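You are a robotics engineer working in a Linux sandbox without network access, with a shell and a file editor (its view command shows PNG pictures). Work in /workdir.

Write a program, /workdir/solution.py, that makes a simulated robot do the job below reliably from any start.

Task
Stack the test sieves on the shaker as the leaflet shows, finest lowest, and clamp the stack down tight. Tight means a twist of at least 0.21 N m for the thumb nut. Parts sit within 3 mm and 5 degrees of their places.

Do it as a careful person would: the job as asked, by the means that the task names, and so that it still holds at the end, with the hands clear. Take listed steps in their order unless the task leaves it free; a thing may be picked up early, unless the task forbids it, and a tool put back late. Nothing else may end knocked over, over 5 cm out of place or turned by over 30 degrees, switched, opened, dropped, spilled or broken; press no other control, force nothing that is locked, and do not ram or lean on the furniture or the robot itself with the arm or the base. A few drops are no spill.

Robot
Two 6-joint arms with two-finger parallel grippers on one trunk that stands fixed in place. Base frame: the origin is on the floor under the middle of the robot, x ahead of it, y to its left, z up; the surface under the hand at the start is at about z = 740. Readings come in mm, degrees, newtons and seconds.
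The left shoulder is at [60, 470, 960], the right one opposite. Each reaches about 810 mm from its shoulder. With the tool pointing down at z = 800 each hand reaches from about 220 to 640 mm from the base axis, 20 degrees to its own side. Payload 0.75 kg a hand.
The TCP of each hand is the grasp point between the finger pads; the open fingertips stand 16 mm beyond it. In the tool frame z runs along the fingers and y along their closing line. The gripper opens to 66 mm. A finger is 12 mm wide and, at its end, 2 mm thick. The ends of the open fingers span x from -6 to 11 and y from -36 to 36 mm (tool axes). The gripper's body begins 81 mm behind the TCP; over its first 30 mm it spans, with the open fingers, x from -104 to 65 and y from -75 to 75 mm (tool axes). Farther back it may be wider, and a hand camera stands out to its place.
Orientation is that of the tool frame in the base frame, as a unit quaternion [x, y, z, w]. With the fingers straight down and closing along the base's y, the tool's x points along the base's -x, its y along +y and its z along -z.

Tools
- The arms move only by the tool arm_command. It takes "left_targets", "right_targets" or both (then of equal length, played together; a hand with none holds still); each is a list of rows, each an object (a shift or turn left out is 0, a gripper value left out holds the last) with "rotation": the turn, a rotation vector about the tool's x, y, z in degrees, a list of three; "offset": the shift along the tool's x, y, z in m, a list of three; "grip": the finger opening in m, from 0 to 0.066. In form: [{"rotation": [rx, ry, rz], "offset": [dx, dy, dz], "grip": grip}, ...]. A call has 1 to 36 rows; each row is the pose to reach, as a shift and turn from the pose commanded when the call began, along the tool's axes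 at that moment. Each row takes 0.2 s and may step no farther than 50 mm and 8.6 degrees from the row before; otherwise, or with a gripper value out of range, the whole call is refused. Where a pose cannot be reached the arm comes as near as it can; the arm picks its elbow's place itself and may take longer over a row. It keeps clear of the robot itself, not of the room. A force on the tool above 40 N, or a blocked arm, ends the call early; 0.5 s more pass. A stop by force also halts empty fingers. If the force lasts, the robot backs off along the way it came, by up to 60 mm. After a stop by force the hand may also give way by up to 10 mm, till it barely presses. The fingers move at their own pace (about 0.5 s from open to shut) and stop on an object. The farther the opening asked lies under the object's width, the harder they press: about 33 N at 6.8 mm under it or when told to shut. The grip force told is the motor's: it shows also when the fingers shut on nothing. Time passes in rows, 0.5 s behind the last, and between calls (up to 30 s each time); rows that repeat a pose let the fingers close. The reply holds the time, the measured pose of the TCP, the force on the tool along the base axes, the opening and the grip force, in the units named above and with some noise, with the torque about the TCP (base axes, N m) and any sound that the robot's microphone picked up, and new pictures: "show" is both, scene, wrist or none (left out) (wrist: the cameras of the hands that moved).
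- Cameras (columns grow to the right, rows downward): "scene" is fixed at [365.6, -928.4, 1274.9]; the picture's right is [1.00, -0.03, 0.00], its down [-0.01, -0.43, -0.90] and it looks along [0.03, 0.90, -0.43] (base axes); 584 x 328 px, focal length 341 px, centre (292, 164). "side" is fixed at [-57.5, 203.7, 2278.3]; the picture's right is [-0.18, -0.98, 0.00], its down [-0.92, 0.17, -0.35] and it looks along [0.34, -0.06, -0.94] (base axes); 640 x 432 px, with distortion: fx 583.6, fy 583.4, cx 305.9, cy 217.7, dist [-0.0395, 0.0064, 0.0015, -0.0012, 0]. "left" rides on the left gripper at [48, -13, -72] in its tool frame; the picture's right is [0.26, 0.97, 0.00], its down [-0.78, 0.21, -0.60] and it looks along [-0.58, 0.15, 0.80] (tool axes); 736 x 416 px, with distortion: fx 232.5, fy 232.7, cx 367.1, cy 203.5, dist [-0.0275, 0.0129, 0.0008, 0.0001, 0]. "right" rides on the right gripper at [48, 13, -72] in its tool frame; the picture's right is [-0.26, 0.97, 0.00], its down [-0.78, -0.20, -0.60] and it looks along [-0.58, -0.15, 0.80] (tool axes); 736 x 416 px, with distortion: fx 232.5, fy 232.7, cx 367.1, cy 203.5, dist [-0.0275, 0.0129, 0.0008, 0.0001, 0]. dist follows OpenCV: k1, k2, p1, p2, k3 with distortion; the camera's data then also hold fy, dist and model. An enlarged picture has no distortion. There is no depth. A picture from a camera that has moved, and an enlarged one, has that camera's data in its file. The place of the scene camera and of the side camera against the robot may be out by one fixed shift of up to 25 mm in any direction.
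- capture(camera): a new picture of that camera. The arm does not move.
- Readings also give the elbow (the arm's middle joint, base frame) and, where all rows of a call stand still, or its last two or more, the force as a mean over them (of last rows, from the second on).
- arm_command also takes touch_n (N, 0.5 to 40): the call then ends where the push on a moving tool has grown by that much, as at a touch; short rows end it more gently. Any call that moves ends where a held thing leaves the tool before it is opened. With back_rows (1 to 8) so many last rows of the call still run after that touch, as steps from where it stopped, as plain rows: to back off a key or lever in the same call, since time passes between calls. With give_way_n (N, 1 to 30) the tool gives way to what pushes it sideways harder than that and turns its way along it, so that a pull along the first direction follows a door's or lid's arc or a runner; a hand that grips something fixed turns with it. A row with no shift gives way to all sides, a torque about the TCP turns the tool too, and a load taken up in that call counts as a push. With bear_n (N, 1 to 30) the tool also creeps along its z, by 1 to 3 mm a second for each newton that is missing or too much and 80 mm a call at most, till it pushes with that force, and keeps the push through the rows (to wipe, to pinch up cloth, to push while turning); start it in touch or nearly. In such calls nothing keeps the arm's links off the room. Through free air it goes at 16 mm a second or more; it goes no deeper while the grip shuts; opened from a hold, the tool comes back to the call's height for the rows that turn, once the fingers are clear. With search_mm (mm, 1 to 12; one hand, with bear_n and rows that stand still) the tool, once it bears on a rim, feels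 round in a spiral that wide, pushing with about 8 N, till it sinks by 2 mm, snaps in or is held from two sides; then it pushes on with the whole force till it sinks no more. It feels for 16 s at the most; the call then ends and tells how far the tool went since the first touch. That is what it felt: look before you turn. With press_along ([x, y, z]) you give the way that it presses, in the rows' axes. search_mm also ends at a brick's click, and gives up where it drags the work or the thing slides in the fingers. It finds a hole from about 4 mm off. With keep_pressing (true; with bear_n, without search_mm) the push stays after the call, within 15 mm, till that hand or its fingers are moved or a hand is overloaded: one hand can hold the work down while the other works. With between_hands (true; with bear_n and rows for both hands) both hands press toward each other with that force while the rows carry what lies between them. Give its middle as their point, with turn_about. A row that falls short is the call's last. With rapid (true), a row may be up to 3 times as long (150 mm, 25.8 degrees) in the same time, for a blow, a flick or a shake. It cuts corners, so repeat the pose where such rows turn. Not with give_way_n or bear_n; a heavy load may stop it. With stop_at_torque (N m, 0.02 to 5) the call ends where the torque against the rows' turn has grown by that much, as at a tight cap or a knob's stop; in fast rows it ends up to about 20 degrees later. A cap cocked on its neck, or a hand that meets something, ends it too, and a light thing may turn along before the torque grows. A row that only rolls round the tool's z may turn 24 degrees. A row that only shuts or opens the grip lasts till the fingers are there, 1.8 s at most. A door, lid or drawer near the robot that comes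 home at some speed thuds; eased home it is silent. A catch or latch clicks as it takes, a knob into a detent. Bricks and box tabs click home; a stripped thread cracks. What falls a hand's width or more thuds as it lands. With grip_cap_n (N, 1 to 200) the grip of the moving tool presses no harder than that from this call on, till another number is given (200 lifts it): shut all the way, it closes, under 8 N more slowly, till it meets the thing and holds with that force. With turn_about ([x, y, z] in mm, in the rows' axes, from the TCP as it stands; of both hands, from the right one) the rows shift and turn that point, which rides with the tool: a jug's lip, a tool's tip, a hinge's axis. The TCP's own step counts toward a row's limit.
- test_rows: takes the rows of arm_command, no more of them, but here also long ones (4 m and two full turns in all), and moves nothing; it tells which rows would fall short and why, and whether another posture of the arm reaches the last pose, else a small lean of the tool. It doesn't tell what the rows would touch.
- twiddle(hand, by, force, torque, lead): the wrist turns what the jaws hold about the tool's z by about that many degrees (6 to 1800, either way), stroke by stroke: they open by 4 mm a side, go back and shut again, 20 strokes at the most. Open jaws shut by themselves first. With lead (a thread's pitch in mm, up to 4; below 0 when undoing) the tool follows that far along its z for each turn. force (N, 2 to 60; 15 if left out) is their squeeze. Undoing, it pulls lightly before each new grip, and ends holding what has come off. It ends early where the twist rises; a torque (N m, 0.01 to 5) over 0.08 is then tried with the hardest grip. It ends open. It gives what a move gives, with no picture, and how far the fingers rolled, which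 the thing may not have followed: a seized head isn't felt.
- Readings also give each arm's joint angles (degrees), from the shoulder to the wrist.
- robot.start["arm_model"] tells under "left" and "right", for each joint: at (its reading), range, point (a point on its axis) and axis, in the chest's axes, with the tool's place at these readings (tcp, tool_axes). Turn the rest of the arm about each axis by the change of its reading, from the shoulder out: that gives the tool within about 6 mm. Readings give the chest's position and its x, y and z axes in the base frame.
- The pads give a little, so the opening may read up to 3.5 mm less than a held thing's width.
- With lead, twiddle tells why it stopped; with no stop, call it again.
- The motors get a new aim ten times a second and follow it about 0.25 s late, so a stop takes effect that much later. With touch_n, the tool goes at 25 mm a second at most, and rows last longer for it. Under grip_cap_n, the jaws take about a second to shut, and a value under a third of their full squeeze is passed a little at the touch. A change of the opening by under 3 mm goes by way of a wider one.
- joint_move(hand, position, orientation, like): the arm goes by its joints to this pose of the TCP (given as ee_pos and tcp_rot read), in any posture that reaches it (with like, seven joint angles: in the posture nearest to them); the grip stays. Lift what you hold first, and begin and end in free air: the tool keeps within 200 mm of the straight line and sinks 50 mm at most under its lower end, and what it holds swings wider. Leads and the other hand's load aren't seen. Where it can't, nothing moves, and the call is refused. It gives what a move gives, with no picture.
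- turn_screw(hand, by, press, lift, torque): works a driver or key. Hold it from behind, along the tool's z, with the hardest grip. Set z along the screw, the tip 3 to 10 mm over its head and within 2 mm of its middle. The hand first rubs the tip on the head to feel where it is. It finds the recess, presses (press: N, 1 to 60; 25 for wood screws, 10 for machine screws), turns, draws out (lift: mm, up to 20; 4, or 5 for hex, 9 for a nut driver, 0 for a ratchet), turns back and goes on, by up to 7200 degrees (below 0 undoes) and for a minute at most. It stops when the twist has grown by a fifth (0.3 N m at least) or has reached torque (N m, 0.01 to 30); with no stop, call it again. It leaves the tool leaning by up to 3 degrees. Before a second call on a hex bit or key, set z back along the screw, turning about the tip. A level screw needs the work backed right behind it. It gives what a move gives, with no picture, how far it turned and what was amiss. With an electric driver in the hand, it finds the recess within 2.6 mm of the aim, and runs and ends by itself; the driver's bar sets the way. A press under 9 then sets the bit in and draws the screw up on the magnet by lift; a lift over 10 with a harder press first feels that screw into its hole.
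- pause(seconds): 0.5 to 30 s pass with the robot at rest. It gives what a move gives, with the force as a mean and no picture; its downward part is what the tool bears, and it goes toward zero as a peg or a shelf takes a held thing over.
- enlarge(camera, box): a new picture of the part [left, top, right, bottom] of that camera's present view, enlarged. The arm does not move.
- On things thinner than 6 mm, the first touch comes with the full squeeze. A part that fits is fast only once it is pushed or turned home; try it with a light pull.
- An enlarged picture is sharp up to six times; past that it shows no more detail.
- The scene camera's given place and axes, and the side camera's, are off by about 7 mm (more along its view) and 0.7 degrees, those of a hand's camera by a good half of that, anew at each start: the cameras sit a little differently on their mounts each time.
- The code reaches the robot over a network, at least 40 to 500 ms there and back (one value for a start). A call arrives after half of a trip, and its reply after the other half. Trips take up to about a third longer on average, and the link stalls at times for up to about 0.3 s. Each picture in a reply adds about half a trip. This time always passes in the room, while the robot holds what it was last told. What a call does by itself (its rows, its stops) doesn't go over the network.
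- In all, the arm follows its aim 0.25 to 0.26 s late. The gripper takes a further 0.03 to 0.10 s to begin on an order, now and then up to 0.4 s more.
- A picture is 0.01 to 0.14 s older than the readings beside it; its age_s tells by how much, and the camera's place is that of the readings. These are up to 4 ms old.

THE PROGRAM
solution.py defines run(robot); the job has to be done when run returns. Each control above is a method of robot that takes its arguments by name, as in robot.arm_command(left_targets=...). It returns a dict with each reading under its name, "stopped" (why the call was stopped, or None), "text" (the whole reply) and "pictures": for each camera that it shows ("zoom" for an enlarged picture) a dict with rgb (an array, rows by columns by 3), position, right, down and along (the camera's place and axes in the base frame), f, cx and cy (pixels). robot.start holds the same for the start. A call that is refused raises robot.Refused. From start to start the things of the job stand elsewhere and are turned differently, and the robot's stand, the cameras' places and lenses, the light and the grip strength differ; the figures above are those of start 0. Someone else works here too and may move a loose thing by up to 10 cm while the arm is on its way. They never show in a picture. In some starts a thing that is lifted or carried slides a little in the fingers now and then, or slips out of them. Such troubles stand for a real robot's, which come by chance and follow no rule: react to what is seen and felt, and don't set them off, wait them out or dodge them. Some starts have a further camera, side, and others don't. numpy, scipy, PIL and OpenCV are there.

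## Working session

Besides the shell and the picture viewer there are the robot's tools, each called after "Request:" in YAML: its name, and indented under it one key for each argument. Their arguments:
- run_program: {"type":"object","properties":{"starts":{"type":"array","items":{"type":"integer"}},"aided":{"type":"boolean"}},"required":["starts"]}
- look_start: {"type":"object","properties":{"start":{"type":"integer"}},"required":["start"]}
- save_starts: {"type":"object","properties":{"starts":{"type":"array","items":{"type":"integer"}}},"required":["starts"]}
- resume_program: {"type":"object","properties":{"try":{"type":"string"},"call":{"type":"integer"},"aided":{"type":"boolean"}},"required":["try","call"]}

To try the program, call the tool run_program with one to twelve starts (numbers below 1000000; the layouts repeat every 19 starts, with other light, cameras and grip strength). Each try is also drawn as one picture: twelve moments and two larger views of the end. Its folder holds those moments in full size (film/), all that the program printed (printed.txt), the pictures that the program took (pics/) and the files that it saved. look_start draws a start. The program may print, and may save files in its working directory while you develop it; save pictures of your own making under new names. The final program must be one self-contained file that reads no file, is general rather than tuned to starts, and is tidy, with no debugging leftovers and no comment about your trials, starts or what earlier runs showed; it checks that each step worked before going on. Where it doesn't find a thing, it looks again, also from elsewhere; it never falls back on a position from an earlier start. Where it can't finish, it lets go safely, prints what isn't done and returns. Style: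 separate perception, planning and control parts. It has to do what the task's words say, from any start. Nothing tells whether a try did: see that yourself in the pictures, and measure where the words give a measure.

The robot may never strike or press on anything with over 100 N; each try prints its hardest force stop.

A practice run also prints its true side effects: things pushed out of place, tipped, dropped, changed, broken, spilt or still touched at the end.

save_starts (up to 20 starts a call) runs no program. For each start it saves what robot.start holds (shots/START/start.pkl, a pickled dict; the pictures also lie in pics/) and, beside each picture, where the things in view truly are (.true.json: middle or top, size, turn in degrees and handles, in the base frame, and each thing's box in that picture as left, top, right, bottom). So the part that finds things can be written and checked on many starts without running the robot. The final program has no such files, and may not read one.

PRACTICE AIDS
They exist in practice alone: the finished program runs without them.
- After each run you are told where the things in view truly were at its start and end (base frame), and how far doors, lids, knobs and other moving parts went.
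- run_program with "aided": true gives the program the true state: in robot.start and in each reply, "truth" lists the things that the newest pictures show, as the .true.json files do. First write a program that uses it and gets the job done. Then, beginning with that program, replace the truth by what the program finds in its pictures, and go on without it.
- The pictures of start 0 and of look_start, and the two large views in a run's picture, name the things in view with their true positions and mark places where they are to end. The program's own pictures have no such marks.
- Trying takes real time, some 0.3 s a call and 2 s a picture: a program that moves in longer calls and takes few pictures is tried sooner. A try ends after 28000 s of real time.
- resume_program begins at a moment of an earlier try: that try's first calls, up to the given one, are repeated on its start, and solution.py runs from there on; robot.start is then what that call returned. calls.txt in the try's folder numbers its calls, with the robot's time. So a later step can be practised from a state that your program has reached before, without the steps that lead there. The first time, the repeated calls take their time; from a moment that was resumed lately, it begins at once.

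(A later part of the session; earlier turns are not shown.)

Request:
run_program:
  starts: [2001,2002,2003,2004,2005,2006,2007,2008,2009,2010,2011,2012]

```text
start 2001: the program ran to its end; ended at 1356 s after 785 calls; force stops 0; side effects: none; picture: runs/051_start2001/film.png
truly, at the start (base frame, mm): catch pan middle [578.0, 234.0, 752.0], turned -61.0 degrees; test sieve middle [412.0, -146.0, 752.0], turned -138.0 degrees; test sieve middle [447.0, 265.0, 752.0], turned -170.0 degrees; test sieve middle [584.0, -241.0, 752.0], turned -5.0 degrees; test sieve middle [332.0, 69.0, 752.0], turned -71.0 degrees; test sieve middle [374.0, -273.0, 752.0], turned -97.0 degrees; test sieve middle [340.0, 268.0, 752.0], turned -178.0 degrees; test sieve middle [629.0, -107.0, 752.0], turned 138.0 degrees; sieve cover middle [556.0, 516.0, 753.0], turned 57.0 degrees; clamp yoke middle [496.0, -358.0, 747.0], turned -4.0 degrees; thumb nut middle [602.0, 30.0, 749.0], turned -158.0 degrees; thumb nut middle [291.0, -52.0, 749.0], turned -120.0 degrees
truly, at the end (base frame, mm): catch pan middle [490.0, 39.0, 798.0], turned 46.0 degrees; test sieve middle [491.0, 40.0, 816.0], turned 90.0 degrees; test sieve middle [490.0, 40.0, 834.0], turned -90.0 degrees; test sieve middle [490.0, 39.0, 852.0], turned -92.0 degrees; test sieve middle [489.0, 39.0, 870.0], turned -91.0 degrees; test sieve middle [489.0, 39.0, 887.0], turned 87.0 degrees; test sieve middle [489.0, 39.0, 905.0], turned -90.0 degrees; test sieve middle [490.0, 39.0, 923.0], turned 91.0 degrees; sieve cover middle [490.0, 39.0, 943.0], turned 11.0 degrees; clamp yoke middle [489.0, 39.0, 965.0], turned 90.0 degrees; thumb nut middle [490.0, -38.0, 981.0], turned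 149.0 degrees; thumb nut middle [490.0, 118.0, 981.0], turned -114.0 degrees
Trying again: the black is not where it was.
The sieves are stacked and clamped; the nuts bore 0.44 and 0.52 N m.

start 2002: the program ran to its end; ended at 1321 s after 658 calls; force stops 0; side effects: none; picture: runs/051_start2002/film.png
truly, at the start (base frame, mm): catch pan middle [547.0, 415.0, 752.0], turned 109.0 degrees; test sieve middle [304.0, -15.0, 752.0], turned -114.0 degrees; test sieve middle [387.0, 238.0, 752.0], turned 159.0 degrees; test sieve middle [622.0, -201.0, 752.0], turned -137.0 degrees; test sieve middle [586.0, 271.0, 752.0], turned 30.0 degrees; test sieve middle [318.0, -232.0, 752.0], turned 5.0 degrees; test sieve middle [343.0, 499.0, 752.0], turned -119.0 degrees; test sieve middle [617.0, -76.0, 752.0], turned 106.0 degrees; sieve cover middle [514.0, 531.0, 753.0], turned 80.0 degrees; clamp yoke middle [446.0, -384.0, 747.0], turned -16.0 degrees; thumb nut middle [419.0, -62.0, 749.0], turned 155.0 degrees; thumb nut middle [399.0, -211.0, 749.0], turned -138.0 degrees
truly, at the end (base frame, mm): catch pan middle [490.0, 90.0, 798.0], turned -12.0 degrees; test sieve middle [489.0, 90.0, 816.0], turned 92.0 degrees; test sieve middle [490.0, 89.0, 834.0], turned -90.0 degrees; test sieve middle [490.0, 89.0, 852.0], turned -91.0 degrees; test sieve middle [490.0, 89.0, 870.0], turned 90.0 degrees; test sieve middle [490.0, 88.0, 887.0], turned 90.0 degrees; test sieve middle [491.0, 88.0, 905.0], turned 89.0 degrees; test sieve middle [490.0, 89.0, 923.0], turned 89.0 degrees; sieve cover middle [491.0, 89.0, 943.0], turned 19.0 degrees; clamp yoke middle [490.0, 89.0, 965.0], turned 89.0 degrees; thumb nut middle [490.0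, 168.0, 981.0], turned 174.0 degrees; thumb nut middle [490.0, 12.0, 981.0], turned 157.0 degrees
Trying again: something holds up the left arm.
The sieves are stacked and clamped; the nuts bore 0.45 and 0.51 N m.

start 2003: the program ran to its end; ended at 1316 s after 800 calls; force stops 0; side effects: none; picture: runs/051_start2003/film.png
truly, at the start (base frame, mm): catch pan middle [411.0, 390.0, 752.0], turned 22.0 degrees; test sieve middle [418.0, -134.0, 752.0], turned 87.0 degrees; test sieve middle [329.0, 213.0, 752.0], turned 1.0 degrees; test sieve middle [584.0, -280.0, 752.0], turned -99.0 degrees; test sieve middle [484.0, 263.0, 752.0], turned 71.0 degrees; test sieve middle [318.0, -268.0, 752.0], turned -178.0 degrees; test sieve middle [337.0, 82.0, 752.0], turned 104.0 degrees; test sieve middle [564.0, -158.0, 752.0], turned -69.0 degrees; sieve cover middle [561.0, 401.0, 753.0], turned 13.0 degrees; clamp yoke middle [395.0, -382.0, 747.0], turned 22.0 degrees; thumb nut middle [362.0, -54.0, 749.0], turned 23.0 degrees; thumb nut middle [308.0, -188.0, 749.0], turned 132.0 degrees
truly, at the end (base frame, mm): catch pan middle [489.0, 40.0, 798.0], turned 112.0 degrees; test sieve middle [489.0, 40.0, 816.0], turned 91.0 degrees; test sieve middle [490.0, 40.0, 834.0], turned 83.0 degrees; test sieve middle [490.0, 39.0, 852.0], turned -91.0 degrees; test sieve middle [490.0, 39.0, 870.0], turned 89.0 degrees; test sieve middle [491.0, 39.0, 887.0], turned -89.0 degrees; test sieve middle [491.0, 40.0, 905.0], turned 89.0 degrees; test sieve middle [491.0, 40.0, 923.0], turned -92.0 degrees; sieve cover middle [490.0, 40.0, 943.0], turned 28.0 degrees; clamp yoke middle [490.0, 39.0, 965.0], turned 89.0 degrees; thumb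 nut middle [490.0, 118.0, 981.0], turned -16.0 degrees; thumb nut middle [490.0, -38.0, 981.0], turned 49.0 degrees
Trying again: the purple is not where it was.
Trying again: a pose is out of reach.
Trying again: a pose is out of reach.
The sieves are stacked and clamped; the nuts bore 0.44 and 0.48 N m.

start 2004: the program ran to its end; ended at 1227 s after 667 calls; force stops 0; side effects: none; picture: runs/051_start2004/film.png
truly, at the start (base frame, mm): catch pan middle [490.0, 422.0, 752.0], turned 13.0 degrees; test sieve middle [412.0, -94.0, 752.0], turned -10.0 degrees; test sieve middle [334.0, 219.0, 752.0], turned 173.0 degrees; test sieve middle [513.0, -415.0, 752.0], turned -51.0 degrees; test sieve middle [520.0, 300.0, 752.0], turned 34.0 degrees; test sieve middle [630.0, -256.0, 752.0], turned -102.0 degrees; test sieve middle [359.0, 406.0, 752.0], turned -151.0 degrees; test sieve middle [597.0, -88.0, 752.0], turned -9.0 degrees; sieve cover middle [535.0, 568.0, 753.0], turned 93.0 degrees; clamp yoke middle [340.0, -369.0, 747.0], turned 65.0 degrees; thumb nut middle [340.0, 14.0, 749.0], turned -59.0 degrees; thumb nut middle [311.0, 134.0, 749.0], turned -84.0 degrees
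truly, at the end (base frame, mm): catch pan middle [489.0, 90.0, 798.0], turned -62.0 degrees; test sieve middle [489.0, 90.0, 816.0], turned 90.0 degrees; test sieve middle [490.0, 90.0, 834.0], turned -90.0 degrees; test sieve middle [490.0, 90.0, 852.0], turned 91.0 degrees; test sieve middle [489.0, 89.0, 870.0], turned -91.0 degrees; test sieve middle [489.0, 89.0, 887.0], turned 93.0 degrees; test sieve middle [489.0, 89.0, 905.0], turned 90.0 degrees; test sieve middle [489.0, 89.0, 923.0], turned 88.0 degrees; sieve cover middle [489.0, 90.0, 943.0], turned 48.0 degrees; clamp yoke middle [490.0, 89.0, 965.0], turned 90.0 degrees; thumb nut middle [490.0, 12.0, 981.0], turned -112.0 degrees; thumb nut middle [490.0, 168.0, 981.0], turned -76.0 degrees
The sieves are stacked and clamped; the nuts bore 0.41 and 0.43 N m.

start 2005: the program ran to its end; ended at 1303 s after 745 calls; force stops 0; side effects: none; picture: runs/051_start2005/film.png
truly, at the start (base frame, mm): catch pan middle [644.0, 410.0, 752.0], turned 136.0 degrees; test sieve middle [450.0, -28.0, 752.0], turned 115.0 degrees; test sieve middle [409.0, 328.0, 752.0], turned -160.0 degrees; test sieve middle [703.0, -299.0, 752.0], turned 156.0 degrees; test sieve middle [523.0, 417.0, 752.0], turned -179.0 degrees; test sieve middle [421.0, -162.0, 752.0], turned -101.0 degrees; test sieve middle [480.0, 529.0, 752.0], turned -164.0 degrees; test sieve middle [607.0, -106.0, 752.0], turned -157.0 degrees; sieve cover middle [635.0, 580.0, 753.0], turned 161.0 degrees; clamp yoke middle [519.0, -386.0, 747.0], turned -23.0 degrees; thumb nut middle [480.0, 171.0, 749.0], turned -104.0 degrees; thumb nut middle [437.0, 110.0, 749.0], turned 9.0 degrees
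truly, at the end (base frame, mm): catch pan middle [590.0, 140.0, 798.0], turned 123.0 degrees; test sieve middle [590.0, 139.0, 816.0], turned 89.0 degrees; test sieve middle [589.0, 139.0, 834.0], turned -91.0 degrees; test sieve middle [589.0, 139.0, 852.0], turned -91.0 degrees; test sieve middle [589.0, 139.0, 870.0], turned 92.0 degrees; test sieve middle [589.0, 139.0, 887.0], turned -92.0 degrees; test sieve middle [590.0, 139.0, 905.0], turned 90.0 degrees; test sieve middle [590.0, 140.0, 923.0], turned 89.0 degrees; sieve cover middle [590.0, 139.0, 943.0], turned 117.0 degrees; clamp yoke middle [591.0, 139.0, 965.0], turned -90.0 degrees; thumb nut middle [590.0, 218.0, 981.0], turned -157.0 degrees; thumb nut middle [590.0, 62.0, 981.0], turned -58.0 degrees
Trying again: the pan is not where it was.
The sieves are stacked and clamped; the nuts bore 0.53 and 0.43 N m.

start 2006: the program ran to its end; ended at 1382 s after 759 calls; force stops 0; side effects: none; picture: runs/051_start2006/film.png
truly, at the start (base frame, mm): catch pan middle [442.0, 242.0, 752.0], turned 120.0 degrees; test sieve middle [335.0, 20.0, 752.0], turned 120.0 degrees; test sieve middle [316.0, 144.0, 752.0], turned -70.0 degrees; test sieve middle [591.0, -203.0, 752.0], turned -89.0 degrees; test sieve middle [567.0, 234.0, 752.0], turned -133.0 degrees; test sieve middle [471.0, -447.0, 752.0], turned 137.0 degrees; test sieve middle [336.0, 383.0, 752.0], turned 161.0 degrees; test sieve middle [338.0, -166.0, 752.0], turned 126.0 degrees; sieve cover middle [462.0, 436.0, 753.0], turned 137.0 degrees; clamp yoke middle [412.0, -351.0, 747.0], turned 7.0 degrees; thumb nut middle [644.0, 54.0, 749.0], turned -15.0 degrees; thumb nut middle [545.0, -115.0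, 749.0], turned 131.0 degrees
truly, at the end (base frame, mm): catch pan middle [490.0, 39.0, 798.0], turned -105.0 degrees; test sieve middle [490.0, 39.0, 816.0], turned 90.0 degrees; test sieve middle [490.0, 39.0, 834.0], turned 90.0 degrees; test sieve middle [490.0, 39.0, 852.0], turned -88.0 degrees; test sieve middle [490.0, 40.0, 870.0], turned -91.0 degrees; test sieve middle [490.0, 40.0, 887.0], turned -90.0 degrees; test sieve middle [490.0, 41.0, 905.0], turned -91.0 degrees; test sieve middle [490.0, 40.0, 923.0], turned 91.0 degrees; sieve cover middle [490.0, 40.0, 943.0], turned 32.0 degrees; clamp yoke middle [490.0, 41.0, 965.0], turned 89.0 degrees; thumb nut middle [490.0, 118.0, 981.0], turned -10.0 degrees; thumb nut middle [490.0, -38.0, 981.0], turned 108.0 degrees
Trying again: no free way to draw the second nut out.
Trying again: the second nut is not where it was.
The sieves are stacked and clamped; the nuts bore 0.39 and 0.33 N m.

start 2007: the program ran to its end; ended at 1578 s after 897 calls; force stops 0; side effects: none; picture: runs/051_start2007/film.png
truly, at the start (base frame, mm): catch pan middle [474.0, 327.0, 752.0], turned 108.0 degrees; test sieve middle [436.0, -224.0, 752.0], turned -72.0 degrees; test sieve middle [330.0, 105.0, 752.0], turned 155.0 degrees; test sieve middle [666.0, -180.0, 752.0], turned -46.0 degrees; test sieve middle [485.0, 206.0, 752.0], turned 45.0 degrees; test sieve middle [322.0, -303.0, 752.0], turned -12.0 degrees; test sieve middle [352.0, 386.0, 752.0], turned 78.0 degrees; test sieve middle [536.0, -105.0, 752.0], turned 73.0 degrees; sieve cover middle [449.0, 504.0, 753.0], turned 156.0 degrees; clamp yoke middle [465.0, -448.0, 747.0], turned 125.0 degrees; thumb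 nut middle [594.0, 59.0, 749.0], turned -164.0 degrees; thumb nut middle [406.0, -129.0, 749.0], turned 145.0 degrees
truly, at the end (base frame, mm): catch pan middle [491.0, 40.0, 798.0], turned -144.0 degrees; test sieve middle [490.0, 39.0, 816.0], turned 93.0 degrees; test sieve middle [489.0, 40.0, 834.0], turned -92.0 degrees; test sieve middle [489.0, 40.0, 852.0], turned -92.0 degrees; test sieve middle [490.0, 40.0, 870.0], turned 89.0 degrees; test sieve middle [491.0, 40.0, 887.0], turned -90.0 degrees; test sieve middle [491.0, 40.0, 905.0], turned 90.0 degrees; test sieve middle [491.0, 41.0, 923.0], turned 91.0 degrees; sieve cover middle [490.0, 41.0, 943.0], turned 52.0 degrees; clamp yoke middle [491.0, 39.0, 965.0], turned -90.0 degrees; thumb nut middle [490.0, 118.0, 981.0], turned -5.0 degrees; thumb nut middle [490.0, -38.0, 981.0], turned 77.0 degrees
Trying again: the blue is not where it was.
Trying again: the right arm stopped: stopped in row 1 (right hand): the held thing left the tool; the commanded pose is now the measured one.
Trying again: the right arm stopped: stopped in row 7 (right hand): the held thing left the tool; the commanded pose is now the measured one.
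Trying again: the yoke does not sit in its place.
Trying again: a pose is out of reach.
Trying again: the first nut is not where it was.
Trying again: the first nut is not where it was.
Trying again: a pose is out of reach.
Trying again: the first nut is not where it was.
Trying again: the first nut does not reach its place as it lies in the fingers.
Trying again: the first nut does not sit in its place.
Not finished: the first nut does not sit in its place. Left: first nut not in place, first nut not tight.

start 2008: the program ran to its end; ended at 1187 s after 707 calls; force stops 0; side effects: none; picture: runs/051_start2008/film.png
truly, at the start (base frame, mm): catch pan middle [552.0, 404.0, 752.0], turned 80.0 degrees; test sieve middle [420.0, -133.0, 752.0], turned -69.0 degrees; test sieve middle [381.0, 109.0, 752.0], turned -68.0 degrees; test sieve middle [626.0, -301.0, 752.0], turned 4.0 degrees; test sieve middle [626.0, 210.0, 752.0], turned 103.0 degrees; test sieve middle [465.0, -261.0, 752.0], turned -82.0 degrees; test sieve middle [354.0, 283.0, 752.0], turned 7.0 degrees; test sieve middle [720.0, -169.0, 752.0], turned -128.0 degrees; sieve cover middle [416.0, 455.0, 753.0], turned 93.0 degrees; clamp yoke middle [391.0, -442.0, 747.0], turned -97.0 degrees; thumb nut middle [527.0, 292.0, 749.0], turned 180.0 degrees; thumb nut middle [362.0, -47.0, 749.0], turned -100.0 degrees
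truly, at the end (base frame, mm): catch pan middle [540.0, 40.0, 798.0], turned -12.0 degrees; test sieve middle [540.0, 40.0, 816.0], turned -90.0 degrees; test sieve middle [540.0, 40.0, 834.0], turned -90.0 degrees; test sieve middle [540.0, 40.0, 852.0], turned 90.0 degrees; test sieve middle [540.0, 39.0, 870.0], turned 90.0 degrees; test sieve middle [540.0, 39.0, 887.0], turned -90.0 degrees; test sieve middle [540.0, 39.0, 905.0], turned -89.0 degrees; test sieve middle [539.0, 39.0, 923.0], turned -91.0 degrees; sieve cover middle [540.0, 39.0, 943.0], turned 93.0 degrees; clamp yoke middle [539.0, 39.0, 965.0], turned 90.0 degrees; thumb nut middle [540.0, 118.0, 981.0], turned 169.0 degrees; thumb nut middle [540.0, -38.0, 981.0], turned -92.0 degrees
The sieves are stacked and clamped; the nuts bore 0.42 and 0.49 N m.

start 2009: the program ran to its end; ended at 2120 s after 1180 calls; force stops 0; side effects: none; picture: runs/051_start2009/film.png
truly, at the start (base frame, mm): catch pan middle [480.0, 534.0, 752.0], turned 91.0 degrees; test sieve middle [444.0, -18.0, 752.0], turned -98.0 degrees; test sieve middle [375.0, 203.0, 752.0], turned 171.0 degrees; test sieve middle [614.0, -85.0, 752.0], turned -81.0 degrees; test sieve middle [602.0, 431.0, 752.0], turned -158.0 degrees; test sieve middle [486.0, -149.0, 752.0], turned 125.0 degrees; test sieve middle [368.0, 539.0, 752.0], turned 21.0 degrees; test sieve middle [678.0, 84.0, 752.0], turned -11.0 degrees; sieve cover middle [596.0, 640.0, 753.0], turned 30.0 degrees; clamp yoke middle [464.0, -265.0, 747.0], turned 13.0 degrees; thumb nut middle [408.0, 90.0, 749.0], turned 112.0 degrees; thumb nut middle [443.0, 347.0, 749.0], turned -160.0 degrees
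truly, at the end (base frame, mm): catch pan middle [539.0, 190.0, 798.0], turned 7.0 degrees; test sieve middle [539.0, 190.0, 816.0], turned -90.0 degrees; test sieve middle [539.0, 191.0, 834.0], turned -89.0 degrees; test sieve middle [539.0, 190.0, 852.0], turned 93.0 degrees; test sieve middle [539.0, 190.0, 870.0], turned 89.0 degrees; test sieve middle [539.0, 189.0, 887.0], turned 89.0 degrees; test sieve middle [540.0, 189.0, 905.0], turned -90.0 degrees; test sieve middle [540.0, 189.0, 923.0], turned -89.0 degrees; sieve cover middle [540.0, 189.0, 943.0], turned -33.0 degrees; clamp yoke middle [540.0, 189.0, 965.0], turned 90.0 degrees; thumb nut middle [414.0, 69.0, 756.0], turned -173.0 degrees; thumb nut middle [443.0, 347.0, 749.0], turned -160.0 degrees
Trying again: the pan does not sit in its place.
Trying again: the left arm stopped: stopped in row 8 (left hand): the held thing left the tool; the commanded pose is now the measured one.
Trying again: the second nut is not where it was.
Trying again: the second nut is not where it was.
Trying again: the second nut is not where it was.
Trying again: the second nut is not where it was.
Trying again: the second nut is not where it was.
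Trying again: the second nut is not where it was.
Not finished: the second nut is not where it was. Left: first nut not in place, second nut not in place, first nut not tight, second nut not tight.

start 2010: the program ran to its end; ended at 1323 s after 732 calls; force stops 0; side effects: none; picture: runs/051_start2010/film.png
truly, at the start (base frame, mm): catch pan middle [598.0, 448.0, 752.0], turned -92.0 degrees; test sieve middle [382.0, 156.0, 752.0], turned 10.0 degrees; test sieve middle [391.0, 22.0, 752.0], turned -29.0 degrees; test sieve middle [458.0, -104.0, 752.0], turned -110.0 degrees; test sieve middle [666.0, 270.0, 752.0], turned -115.0 degrees; test sieve middle [387.0, -219.0, 752.0], turned 165.0 degrees; test sieve middle [449.0, 394.0, 752.0], turned -96.0 degrees; test sieve middle [644.0, -52.0, 752.0], turned 83.0 degrees; sieve cover middle [432.0, 520.0, 753.0], turned 168.0 degrees; clamp yoke middle [559.0, -302.0, 747.0], turned -179.0 degrees; thumb nut middle [351.0, 280.0, 749.0], turned -171.0 degrees; thumb nut middle [531.0, 289.0, 749.0], turned 178.0 degrees
truly, at the end (base frame, mm): catch pan middle [540.0, 90.0, 798.0], turned -3.0 degrees; test sieve middle [540.0, 89.0, 816.0], turned 87.0 degrees; test sieve middle [540.0, 89.0, 834.0], turned 92.0 degrees; test sieve middle [540.0, 89.0, 852.0], turned -91.0 degrees; test sieve middle [540.0, 89.0, 870.0], turned -90.0 degrees; test sieve middle [539.0, 88.0, 887.0], turned -88.0 degrees; test sieve middle [540.0, 88.0, 905.0], turned -91.0 degrees; test sieve middle [540.0, 88.0, 923.0], turned 89.0 degrees; sieve cover middle [540.0, 89.0, 943.0], turned 33.0 degrees; clamp yoke middle [540.0, 89.0, 965.0], turned -90.0 degrees; thumb nut middle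 [540.0, 12.0, 981.0], turned 98.0 degrees; thumb nut middle [540.0, 168.0, 981.0], turned 153.0 degrees
Trying again: the yellow is not where it was.
The sieves are stacked and clamped; the nuts bore 0.34 and 0.33 N m.

start 2011: the program ran to its end; ended at 6422 s after 5806 calls; force stops 0; side effects: none; picture: runs/051_start2011/film.png
truly, at the start (base frame, mm): catch pan middle [526.0, 218.0, 752.0], turned -141.0 degrees; test sieve middle [425.0, -151.0, 752.0], turned -128.0 degrees; test sieve middle [351.0, 199.0, 752.0], turned 80.0 degrees; test sieve middle [488.0, -268.0, 752.0], turned -101.0 degrees; test sieve middle [543.0, 466.0, 752.0], turned 17.0 degrees; test sieve middle [367.0, -290.0, 752.0], turned -83.0 degrees; test sieve middle [329.0, 399.0, 752.0], turned 20.0 degrees; test sieve middle [654.0, -149.0, 752.0], turned 140.0 degrees; sieve cover middle [436.0, 445.0, 753.0], turned 1.0 degrees; clamp yoke middle [595.0, -366.0, 747.0], turned 97.0 degrees; thumb nut middle [328.0, 71.0, 749.0], turned -153.0 degrees; thumb nut middle [333.0, 11.0, 749.0], turned -30.0 degrees
truly, at the end (base frame, mm): catch pan middle [490.0, 39.0, 798.0], turned -37.0 degrees; test sieve middle [490.0, 39.0, 816.0], turned -90.0 degrees; test sieve middle [491.0, 39.0, 834.0], turned -91.0 degrees; test sieve middle [491.0, 39.0, 852.0], turned -90.0 degrees; test sieve middle [491.0, 39.0, 870.0], turned 90.0 degrees; test sieve middle [491.0, 39.0, 887.0], turned 90.0 degrees; test sieve middle [491.0, 39.0, 905.0], turned 90.0 degrees; test sieve middle [490.0, 39.0, 923.0], turned 89.0 degrees; sieve cover middle [489.0, 39.0, 943.0], turned -69.0 degrees; clamp yoke middle [490.0, 41.0, 965.0], turned 89.0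 degrees; thumb nut middle [328.0, 71.0, 749.0], turned -153.0 degrees; thumb nut middle [491.0, -38.0, 981.0], turned 120.0 degrees
Trying again: the purple does not sit in its place.
Trying again: the left arm stopped: stopped in row 1 (left hand): the held thing left the tool; the commanded pose is now the measured one.
Trying again: a pose is out of reach.
Trying again: a pose is out of reach.
Trying again: the right arm stopped: stopped in row 9 (right hand): the held thing left the tool; the commanded pose is now the measured one.
Trying again: a pose is out of reach.
Trying again: the second nut is not in the hand.
Trying again: the second nut does not sit in its place.
Trying again: the second nut does not sit in its place.
Trying again: the second nut does not sit in its place.
Trying again: the second nut does not get tight.
Trying again: the second nut does not get tight.
Trying again: the second nut does not get tight.
Trying again: the second nut does not get tight.
Trying again: the second nut does not get tight.
Trying again: the second nut does not get tight.
Trying again: the second nut does not get tight.
Not finished: the second nut does not get tight. Left: first nut not in place, first nut not tight, second nut not tight.

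start 2012: the program ran to its end; ended at 1471 s after 891 calls; force stops 0; side effects: none; picture: runs/051_start2012/film.png
truly, at the start (base frame, mm): catch pan middle [628.0, 411.0, 752.0], turned 117.0 degrees; test sieve middle [462.0, -100.0, 752.0], turned 54.0 degrees; test sieve middle [432.0, 264.0, 752.0], turned 132.0 degrees; test sieve middle [616.0, -191.0, 752.0], turned 90.0 degrees; test sieve middle [586.0, 294.0, 752.0], turned 159.0 degrees; test sieve middle [447.0, -246.0, 752.0], turned -62.0 degrees; test sieve middle [485.0, 427.0, 752.0], turned 9.0 degrees; test sieve middle [667.0, -60.0, 752.0], turned -151.0 degrees; sieve cover middle [555.0, 577.0, 753.0], turned -109.0 degrees; clamp yoke middle [573.0, -353.0, 747.0], turned -171.0 degrees; thumb nut middle [429.0, 165.0, 749.0], turned 20.0 degrees; thumb nut middle [666.0, 78.0, 749.0], turned -79.0 degrees
truly, at the end (base frame, mm): catch pan middle [541.0, 90.0, 798.0], turned 58.0 degrees; test sieve middle [541.0, 91.0, 816.0], turned 93.0 degrees; test sieve middle [541.0, 91.0, 834.0], turned -91.0 degrees; test sieve middle [541.0, 90.0, 852.0], turned -91.0 degrees; test sieve middle [541.0, 90.0, 870.0], turned -89.0 degrees; test sieve middle [541.0, 89.0, 887.0], turned 88.0 degrees; test sieve middle [540.0, 90.0, 905.0], turned -89.0 degrees; test sieve middle [540.0, 90.0, 923.0], turned -92.0 degrees; sieve cover middle [540.0, 90.0, 943.0], turned -125.0 degrees; clamp yoke middle [541.0, 90.0, 965.0], turned -90.0 degrees; thumb nut middle [540.0, 168.0, 981.0], turned -35.0 degrees; thumb nut middle [540.0, 12.0, 981.0], turned 1.0 degrees
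The sieves are stacked and clamped; the nuts bore 0.39 and 0.50 N m.
```

```bash
cd /workdir; for s in 2001 2002 2004 2007 2009 2011; do stat -c "%n %y" runs/051_start$s/s001.pkl runs/051_start$s/log.txt | cut -c1-60 | tr '\n' ' '; echo; done; echo; grep -E "MOVE|FALLEN|TROUBLE|REFUSED|LOWER|rests|release|TWIST|GAP|gap" runs/051_start2011/log.txt | cut -c1-150 | awk '/second nut/{f=1} f' | head -70
```

```text
runs/051_start2001/s001.pkl 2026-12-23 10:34:28.967112111 +0 runs/051_start2001/log.txt 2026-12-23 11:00:46.917886477 +00 
runs/051_start2002/s001.pkl 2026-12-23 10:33:59.382974934 +0 runs/051_start2002/log.txt 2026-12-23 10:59:51.921821935 +00 
runs/051_start2004/s001.pkl 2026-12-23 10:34:51.218360784 +0 runs/051_start2004/log.txt 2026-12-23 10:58:00.433130772 +00 
runs/051_start2007/s001.pkl 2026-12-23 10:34:54.578195594 +0 runs/051_start2007/log.txt 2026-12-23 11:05:28.233514010 +00 
runs/051_start2009/s001.pkl 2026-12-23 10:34:28.548860866 +0 runs/051_start2009/log.txt 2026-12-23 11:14:24.285166731 +00 
runs/051_start2011/s001.pkl 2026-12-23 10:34:50.157079959 +0 runs/051_start2011/log.txt 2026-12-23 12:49:44.513797106 +00 

[563 733s] MOVE second nut  right twist 0 lean 24 spin 90 turn -45 cost 1.4 None 0.1s
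[575 747s] TROUBLE Stopped('the right arm stopped: stopped in row 9 (right hand): the held thing left the tool; the commanded pose is now the measured
[583 757s]  FALLEN second nut [293.78   5.04 746.98] tilt 6 0.63
[585 762s] MOVE second nut  right twist 0 lean 24 spin 45 turn -0 cost 1.4 None 0.1s
[594 770s] TROUBLE Trouble('a pose is out of reach')
[601 777s]  release second nut [-0.    0.   -3.34  0.29 -0.19  0.  ]
[604 779s]  rests True [-1.89 -0.57 -0.02 -0.    0.   -0.  ]
[604 779s] MOVE second nut  right twist 0 lean 30 spin 105 turn -30 cost 2.0 None 0.2s
[629 809s] TROUBLE Trouble('the second nut is not in the hand')
[635 819s]  FALLEN second nut [493.93 -36.31 977.03] tilt 0 0.63
[638 829s] MOVE second nut  right twist 0 lean 30 spin 75 turn -0 cost 2.4 None 0.1s
[665 862s]  LOWER second nut True
[665 862s]  release second nut [ 0.36  0.11 -0.75 -0.12  0.22  0.21]
[668 864s]  rests False [ 0.  0.  0.  0.  0. -0.]
[668 864s] TROUBLE Trouble('the second nut does not sit in its place')
[685 910s]  FALLEN second nut [494.75 -36.4  976.81] tilt 0 0.63
[688 919s] MOVE second nut  left twist 0 lean 42 spin 285 turn 30 cost 4.4 None 0.2s
[721 952s]  LOWER second nut True
[721 952s]  release second nut [-2.16 -0.24  0.4  -0.3   0.13 -0.07]
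[724 955s]  rests False [-0. -0.  0. -0.  0.  0.]
[724 955s] TROUBLE Trouble('the second nut does not sit in its place')
[847 1177s]  FALLEN second nut [494.18 -36.12 976.52] tilt 0 0.53
[850 1186s] MOVE second nut  left twist 0 lean 42 spin 285 turn 45 cost 4.2 None 0.2s
[876 1210s]  LOWER second nut True
[876 1210s]  release second nut [-0.31  0.62 -0.12  0.54  0.08 -0.17]
[879 1213s]  rests False [-0. -0.  0. -0.  0. -0.]
[879 1213s] TROUBLE Trouble('the second nut does not sit in its place')
[882 1221s]  FALLEN second nut [493.01 -36.4  977.75] tilt 1 0.63
[885 1230s] MOVE second nut  left twist 0 lean 42 spin 285 turn 15 cost 4.3 None 0.2s
[914 1260s]  LOWER second nut True
[914 1260s]  release second nut [-1.21 -0.4   0.39  0.28 -0.03 -0.  ]
[917 1262s]  rests True [-1.66  1.62 -1.79 -5.58 -4.8   0.05]
[920 1270s]  GAP 7.50 [-0.72 -0.29  0.    0.    0.   15.35]
[951 1324s]  GAP 5.80 [-0.72 -0.29 -1.7   0.    0.   15.35]
[980 1376s]  GAP -3.95 [ -0.66  -0.37 -11.45   0.     0.    15.35]
[987 1386s]  GAP -4.58 [ -0.52  -0.46 -12.08   0.     0.    15.35]
[992 1393s]  GAP -4.57 [ -0.51  -0.45 -12.07   0.     0.01  15.35]
[1014 1414s]  TWIST 0.1
[1019 1421s]  GAP -4.68 [ -0.51  -0.45 -12.18   0.01   0.01  15.35]
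[1041 1440s]  TWIST 0.05000000000000002
[1046 1448s]  GAP -4.60 [ -0.52  -0.46 -12.1    0.01   0.01  15.35]
[1068 1468s]  TWIST 0.1
[1073 1476s]  GAP -4.70 [ -0.45  -0.53 -12.2    0.01   0.01  15.35]
[1095 1496s]  TWIST 0.11000000000000001
[1100 1503s]  GAP -4.73 [ -0.4   -0.59 -12.23   0.01   0.01  15.35]
[1122 1523s]  TWIST 0.04000000000000001
[1127 1530s]  GAP -4.72 [ -0.35  -0.65 -12.22   0.01   0.01  15.35]
[1149 1551s]  TWIST 0.09000000000000001
[1154 1558s]  GAP -4.74 [ -0.32  -0.69 -12.24   0.02   0.01  15.35]
[1176 1578s]  TWIST 0.04000000000000001
[1181 1586s]  GAP -4.69 [ -0.3   -0.72 -12.19   0.02   0.01  15.35]
[1203 1606s]  TWIST 0.05000000000000002
[1208 1613s]  GAP -4.72 [ -0.28  -0.75 -12.22   0.02   0.01  15.35]
[1230 1634s]  TWIST 0.04999999999999999
[1235 1641s]  GAP -4.71 [ -0.26  -0.77 -12.21   0.02   0.02  15.35]
[1257 1661s]  TWIST 0.07
[1262 1668s]  GAP -4.73 [ -0.25  -0.79 -12.23   0.02   0.02  15.35]
[1284 1688s]  TWIST 0.06000000000000001
[1289 1695s]  GAP -4.73 [ -0.24  -0.81 -12.23   0.03   0.02  15.35]
[1311 1715s]  TWIST 0.09
[1316 1722s]  GAP -4.65 [ -0.23  -0.83 -12.15   0.03   0.02  15.35]
[1338 1743s]  TWIST 0.08
[1343 1750s]  GAP -4.62 [ -0.23  -0.84 -12.12   0.03   0.02  15.35]
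[1365 1771s]  TWIST 0.06
[1370 1778s]  GAP -4.60 [ -0.22  -0.84 -12.1    0.03   0.02  15.35]
[1392 1799s]  TWIST 0.08
[1397 1806s]  GAP -4.27 [ -0.23  -0.84 -11.77   0.03   0.01  15.35]
[1419 1827s]  TWIST 0.09
[1424 1834s]  GAP -4.54 [ -0.23  -0.84 -12.04   0.03   0.01  15.35]
[1429 1842s]  GAP -4.25 [ -0.23  -0.82 -11.75   0.03   0.01  15.35]
```

```bash
cd /workdir; grep -E "MOVE|FALLEN|TROUBLE|REFUSED|LOWER|rests|release|TWIST|hook_out|rake_out|move_away" runs/051_start2007/log.txt | cut -c1-150 | awk '/MOVE yoke/{f=1} f' | tail -52; echo;  grep -E "MOVE|FALLEN|TROUBLE|REFUSED|LOWER|rests|release|TWIST" runs/051_start2009/log.txt | cut -c1-150 | awk '/second nut/{f=1} f' | tail -32
```

```text
[527 841s] MOVE yoke  right twist 0 lean 0 spin -55 turn 145 cost 4.0 [301.86 -98.37] 3.0s
[541 868s]  release yoke [ 0.    0.   -0.72  0.07  0.13 -0.  ]
[544 872s]  rests True [ 0.47  0.36 -0.01  0.   -0.   -0.23]
[544 872s] MOVE yoke  left twist 0 lean 30 spin 270 turn -0 cost 2.4 None 0.0s
[569 913s]  LOWER yoke True
[569 913s]  release yoke [-0.75 -0.28  0.25  0.38 -0.54 -0.15]
[572 916s]  rests True [ 0.22 -0.18  1.86 -0.82 -0.28  0.08]
[572 916s] TROUBLE Trouble('the yoke does not sit in its place')
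[575 929s]  FALLEN yoke [490.33  35.3  960.51] tilt 1 0.63
[582 949s] MOVE second nut  right twist 0 lean 24 spin 90 turn -45 cost 1.3 None 0.1s
[608 985s]  LOWER second nut True
[608 985s]  release second nut [ 0.8   0.41 -0.14  0.08  0.04  0.25]
[611 988s]  rests True [ 0.1  -0.05  0.46 -0.14  0.28 -0.  ]
[710 1243s]  TWIST 0.55
[711 1245s] MOVE first nut  right twist 0 lean 0 spin 253 turn 167 cost 3.3 [301.16  -1.07] 3.5s
[723 1267s] TROUBLE Trouble('a pose is out of reach')
[730 1276s]  release first nut [-0.    0.   -2.63  0.24 -0.05  0.  ]
[733 1279s]  rests True [ 0.45  0.95 -0.    0.   -0.    0.  ]
[733 1279s] MOVE first nut  right twist 0 lean 0 spin 75 turn -15 cost 2.0 [301.35 -52.8 ] 3.4s
[754 1316s]  release first nut [ 0.    0.   -1.67  0.01  0.35 -0.  ]
[757 1319s]  rests True [-0.35 -1.   -0.01 -0.    0.    0.  ]
[757 1319s] MOVE first nut  left twist 0 lean 8 spin 300 turn 15 cost 0.4 None 0.1s
[764 1332s] TROUBLE Trouble('the first nut is not where it was')
[768 1340s] MOVE first nut  left twist 0 lean 8 spin 300 turn 15 cost 0.4 None 0.1s
[770 1344s] TROUBLE Trouble('the first nut is not where it was')
[773 1354s]  FALLEN first nut [302.5  -53.19 750.6 ] tilt 18 0.63
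[775 1360s] MOVE first nut  left twist 0 lean 8 spin 15 turn -60 cost 0.5 None 0.1s
[785 1377s] TROUBLE Trouble('a pose is out of reach')
[792 1385s]  release first nut [ 0.    0.   -3.4   0.6   0.57 -0.  ]
[795 1388s]  rests False [ 0.  0.  0.  0.  0. -0.]
[798 1398s]  FALLEN first nut [304.4  -52.04 748.92] tilt 18 0.63
[800 1404s] MOVE first nut  left twist 0 lean 8 spin 0 turn -15 cost 0.7 None 0.1s
[803 1414s] TROUBLE Trouble('the first nut is not where it was')
[806 1425s]  FALLEN first nut [300.61 -50.65 747.36] tilt 12 0.63
[808 1430s] MOVE first nut  left twist 0 lean 8 spin 345 turn -0 cost 0.6 None 0.1s
[825 1463s] TROUBLE Trouble('the first nut does not reach its place as it lies in the fingers')
[833 1480s]  release first nut [ 0.    0.   -3.87 -0.03  0.4   0.  ]
[836 1482s]  rests True [-0.68  0.02 -0.01  0.    0.    0.01]
[836 1482s] MOVE first nut  left twist 0 lean 8 spin 315 turn 30 cost 0.9 None 0.2s
[861 1519s]  LOWER first nut True
[861 1519s]  release first nut [ 0.09 -0.38 -2.84  0.42 -0.02  0.12]
[864 1522s]  rests True [-0.9   1.2  -2.82 -2.03 -1.52  0.06]
[864 1522s] TROUBLE Trouble('the first nut does not sit in its place')
[867 1531s]  FALLEN first nut [485.75 111.07 977.39] tilt 0 0.63
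[869 1536s] MOVE first nut  left twist 0 lean 16 spin 270 turn 45 cost 0.9 None 0.1s
[892 1567s]  LOWER first nut True
[892 1567s]  release first nut [-0.73  0.04 -0.68  0.23  0.16  0.3 ]
[895 1570s]  rests True [-0.21  0.08 -6.92  0.63  0.22 -0.01]
[895 1570s] TROUBLE Trouble('the first nut does not sit in its place')

[499 734s] MOVE second nut  left twist 0 lean 24 spin 345 turn -30 cost 1.3 None 0.1s
[512 755s] TROUBLE Stopped('the left arm stopped: stopped in row 8 (left hand): the held thing left the tool; the commanded pose is now the measured o
[545 839s]  FALLEN second nut [417.48  64.02 753.05] tilt 31 0.63
[547 845s] TROUBLE Trouble('the second nut is not where it was')
[662 1077s] MOVE second nut  left twist 0 lean 24 spin 345 turn -30 cost 1.3 None 0.1s
[664 1081s] TROUBLE Trouble('the second nut is not where it was')
[776 1302s] MOVE second nut  left twist 0 lean 24 spin 345 turn -30 cost 1.3 None 0.1s
[778 1307s] TROUBLE Trouble('the second nut is not where it was')
[876 1503s] MOVE second nut  left twist 0 lean 24 spin 345 turn -30 cost 1.3 None 0.1s
[878 1509s] TROUBLE Trouble('the second nut is not where it was')
[976 1707s] MOVE second nut  left twist 0 lean 24 spin 345 turn -30 cost 1.3 None 0.1s
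[978 1712s] TROUBLE Trouble('the second nut is not where it was')
[1076 1909s] MOVE second nut  left twist 0 lean 24 spin 345 turn -30 cost 1.3 None 0.1s
[1078 1915s] TROUBLE Trouble('the second nut is not where it was')
[1176 2108s] MOVE second nut  left twist 0 lean 24 spin 345 turn -30 cost 1.3 None 0.1s
[1178 2114s] TROUBLE Trouble('the second nut is not where it was')
```

```bash
cd /workdir; awk -F'[][ ]' '$2>=566 && $2<=604' runs/051_start2011/log.txt | grep -E "look|track second|TROUBLE|pick|set_down" | cut -c1-110 | head -30; echo;  awk -F'[][ ]' '$2>=711 && $2<=775' runs/051_start2007/log.txt | grep -E "look|track first|TROUBLE|pick|set_down" | cut -c1-110 | paste - - | cut -c1-200; echo; awk -F'[][ ]' '$2>=545 && $2<=548' runs/051_start2009/log.txt | cut -c1-110
```

```text
[568 738s]   look 151 right [139.   2. 580. 252.]
[568 738s]     track second nut OK sup 0.98 sh 1.00 sc 0.74 [ 1.08 -0.39  0.15  0.02  0.07 -0.01]
[574 743s]   look 152 right [144.  45. 586. 295.]
[574 743s]     track second nut OK sup 0.99 sh 0.76 sc 0.72 [-0.63  0.    0.46  0.18  0.21  0.01]
[575 747s] TROUBLE Stopped('the right arm stopped: stopped in row 9 (right hand): the held thing left the tool
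[577 748s]   look 153 right [146.  46. 588. 295.]
[581 754s]   look 154 right [160   0 576 235]
[583 757s]   look 155 right [160   0 576 235]
[585 762s]   look 156 right [233.  30. 538. 203.]
[585 762s]     track second nut OK sup 0.86 sh 1.00 sc 0.55 [ 2.08  1.14 -3.47  1.44  7.06  0.01]
[585 762s]  pick second nut right
[587 766s]   look 157 right [147.   0. 563. 235.]
[587 766s]     track second nut OK sup 0.82 sh 1.00 sc 0.56 [-0.13  0.12 -1.    0.55 -0.19 -0.  ]
[590 767s]   look 158 right [142.   8. 583. 257.]
[590 767s]     track second nut OK sup 0.68 sh 1.00 sc 0.45 [ 0.57 -0.14  0.44  0.64  0.05 -0.  ]
[594 770s]   look 159 right [145.  36. 586. 286.]
[594 770s]     track second nut OK sup 0.80 sh 0.75 sc 0.58 [ 0.39 -0.24 -0.15  3.6  -3.89 -0.03]
[594 770s] TROUBLE Trouble('a pose is out of reach')
[595 770s]   look 160 right [144.  38. 586. 288.]
[595 770s]     track second nut OK sup 0.82 sh 0.74 sc 0.59 [ 0.1   0.05 -0.13  0.11 -0.05 -0.01]
[596 772s]  set_down right 
[598 774s]   look 161 right [144.  38. 586. 288.]
[598 774s]     track second nut OK sup 0.88 sh 0.74 sc 0.63 [ 0.07  0.03 -0.05 -0.02  0.12 -0.01]
[604 779s]   look 162 right [140.   0. 581. 250.]
[604 779s]     track second nut OK sup 0.81 sh 1.00 sc 0.50 [-0.58  0.43 -3.89 -0.08  0.04 -0.04]
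[604 779s]  pick second nut right

[711 1245s]  pick first nut right	[714 1258s]   look 178 right [188.  79. 527. 270.]
[714 1258s]     track first nut OK sup 0.76 sh 1.00 sc 0.47 [ 1.82  0.07 -2.13  0.34  3.31  0.02]	[717 1260s]   look 179 right [148.  54. 583. 299.]
[717 1260s]     track first nut OK sup 0.70 sh 1.00 sc 0.47 [ 0.25 -0.57 -0.26 -0.45 -0.23 -0.03]	[723 1267s]   look 180 right [147.  61. 589. 311.]
[723 1267s]     track first nut OK sup 0.86 sh 0.82 sc 0.67 [  1.13   2.28   0.35 -17.88   5.21   0.39]	[723 1267s]  set_down right 
[723 1267s] TROUBLE Trouble('a pose is out of reach')	[724 1267s]   look 181 right [147.  65. 589. 314.]
[724 1267s]     track first nut OK sup 0.86 sh 0.81 sc 0.66 [-0.01 -0.05 -0.41 -0.81  0.4  -0.01]	[725 1269s]  set_down right 
[727 1272s]   look 182 right [147.  65. 589. 314.]	[727 1272s]     track first nut OK sup 0.86 sh 0.82 sc 0.71 [ 0.14 -0.34 -2.15 -2.45 -0.57  0.68]
[733 1279s]   look 183 right [200.  88. 539. 279.]	[733 1279s]     track first nut OK sup 0.87 sh 1.00 sc 0.53 [ 0.51  1.05 -1.12  0.03 -0.02  0.01]
[733 1279s]  pick first nut right	[736 1292s]   look 184 right [181.  41. 540. 244.]
[736 1292s]     track first nut OK sup 0.78 sh 1.00 sc 0.44 [-0.32 -0.15 -1.43 -0.02  0.03  0.  ]	[739 1294s]   look 185 right [151.  35. 592. 284.]
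[739 1294s]     track first nut OK sup 0.68 sh 1.00 sc 0.40 [ 0.43  0.33 -1.24  0.01  0.02  0.  ]	[749 1304s]   look 186 right [148.  61. 590. 311.]
[749 1304s]     track first nut OK sup 0.91 sh 0.78 sc 0.62 [ 0.89  1.27 -4.98  0.46 -0.12 -0.15]	[749 1304s]  set_down right 
[751 1312s]   look 187 right [148.  58. 589. 308.]	[751 1312s]     track first nut OK sup 0.86 sh 0.79 sc 0.59 [ 0.26  0.31 -0.66 -0.04 -0.03 -0.05]
[757 1319s]   look 188 right [173.  46. 562. 265.]	[757 1319s]     track first nut OK sup 0.90 sh 1.00 sc 0.56 [-0.01 -0.39 -3.06 -0.12  0.04 -0.02]
[757 1319s]  pick first nut left	[760 1329s]   look 189 left [195.  11. 558. 216.]
[760 1329s]     track first nut OK sup 0.67 sh 1.00 sc 0.50 [ 0.59  0.72 -0.19 -0.01 -0.03  0.  ]	[763 1332s]   look 190 left [154.  21. 595. 270.]
[763 1332s]     track first nut FAIL sup 0.60 sh 1.00 sc 0.46 [ 0.18 -0.1  -0.31 -0.01 -0.04  0.  ]	[764 1332s]   look 191 left None
[764 1332s] TROUBLE Trouble('the first nut is not where it was')	[766 1337s]   look 192 left [160   0 576 235]
[768 1340s]   look 193 left [160   0 576 235]	[768 1340s]  pick first nut left
[770 1344s]   look 194 left [192.   6. 563. 216.]	[770 1344s]     track first nut FAIL sup 0.65 sh 1.00 sc 0.52 [-0.29 -0.02 -0.61 -0.02 -0.04  0.  ]
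[770 1344s] TROUBLE Trouble('the first nut is not where it was')	[773 1354s]   look 195 right [160   0 576 235]
[775 1360s]   look 196 right [227.  27. 537. 202.]	[775 1360s]     track first nut OK sup 0.85 sh 1.00 sc 0.59 [ 2.28  1.05 -4.9   9.8  -1.6  -0.03]
[775 1360s]  pick first nut left	

[545 839s]   look 152 right [160   0 576 235]
[545 839s]     track shaker FAIL sup 0.96 sh 0.16 sc 0.76 [-0.4  -1.19 -1.66 -0.15  0.12 -0.08]
[545 839s]     adopt second nut [415.06  68.01 760.74] sc 0.63
[545 839s]  FALLEN second nut [417.48  64.02 753.05] tilt 31 0.63
[547 845s]   look 153 right [225.  48. 531. 221.]
[547 845s]     track second nut FAIL sup 0.52 sh 0.72 sc 0.29 [-3.52 -1.96 -4.11 -2.24  0.12 -0.01]
[547 845s] TROUBLE Trouble('the second nut is not where it was')
[547 845s]  stack second nut
[547 845s]  park right
```

```bash
cd /workdir; cat tmp/mon.py; python tmp/mon.py 3 051_start2011:151,156,158,159 051_start2007:178,180,190 051_start2009:152,153
```

```text
import sys,cv2,numpy as np
ims=[]
for a in sys.argv[2:]:
    f,ns=a.split(':')
    for n in ns.split(','):
        im=cv2.resize(cv2.imread('/workdir/runs/%s/o%03d.jpg'%(f,int(n))),(490,277)); ims.append(im)
k=int(sys.argv[1]); ims+=[ims[0]*0]*(-len(ims)%k)
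cv2.imwrite('/workdir/tmp/v.png',np.vstack([np.hstack(ims[i:i+k]) for i in range(0,len(ims),k)]))
```

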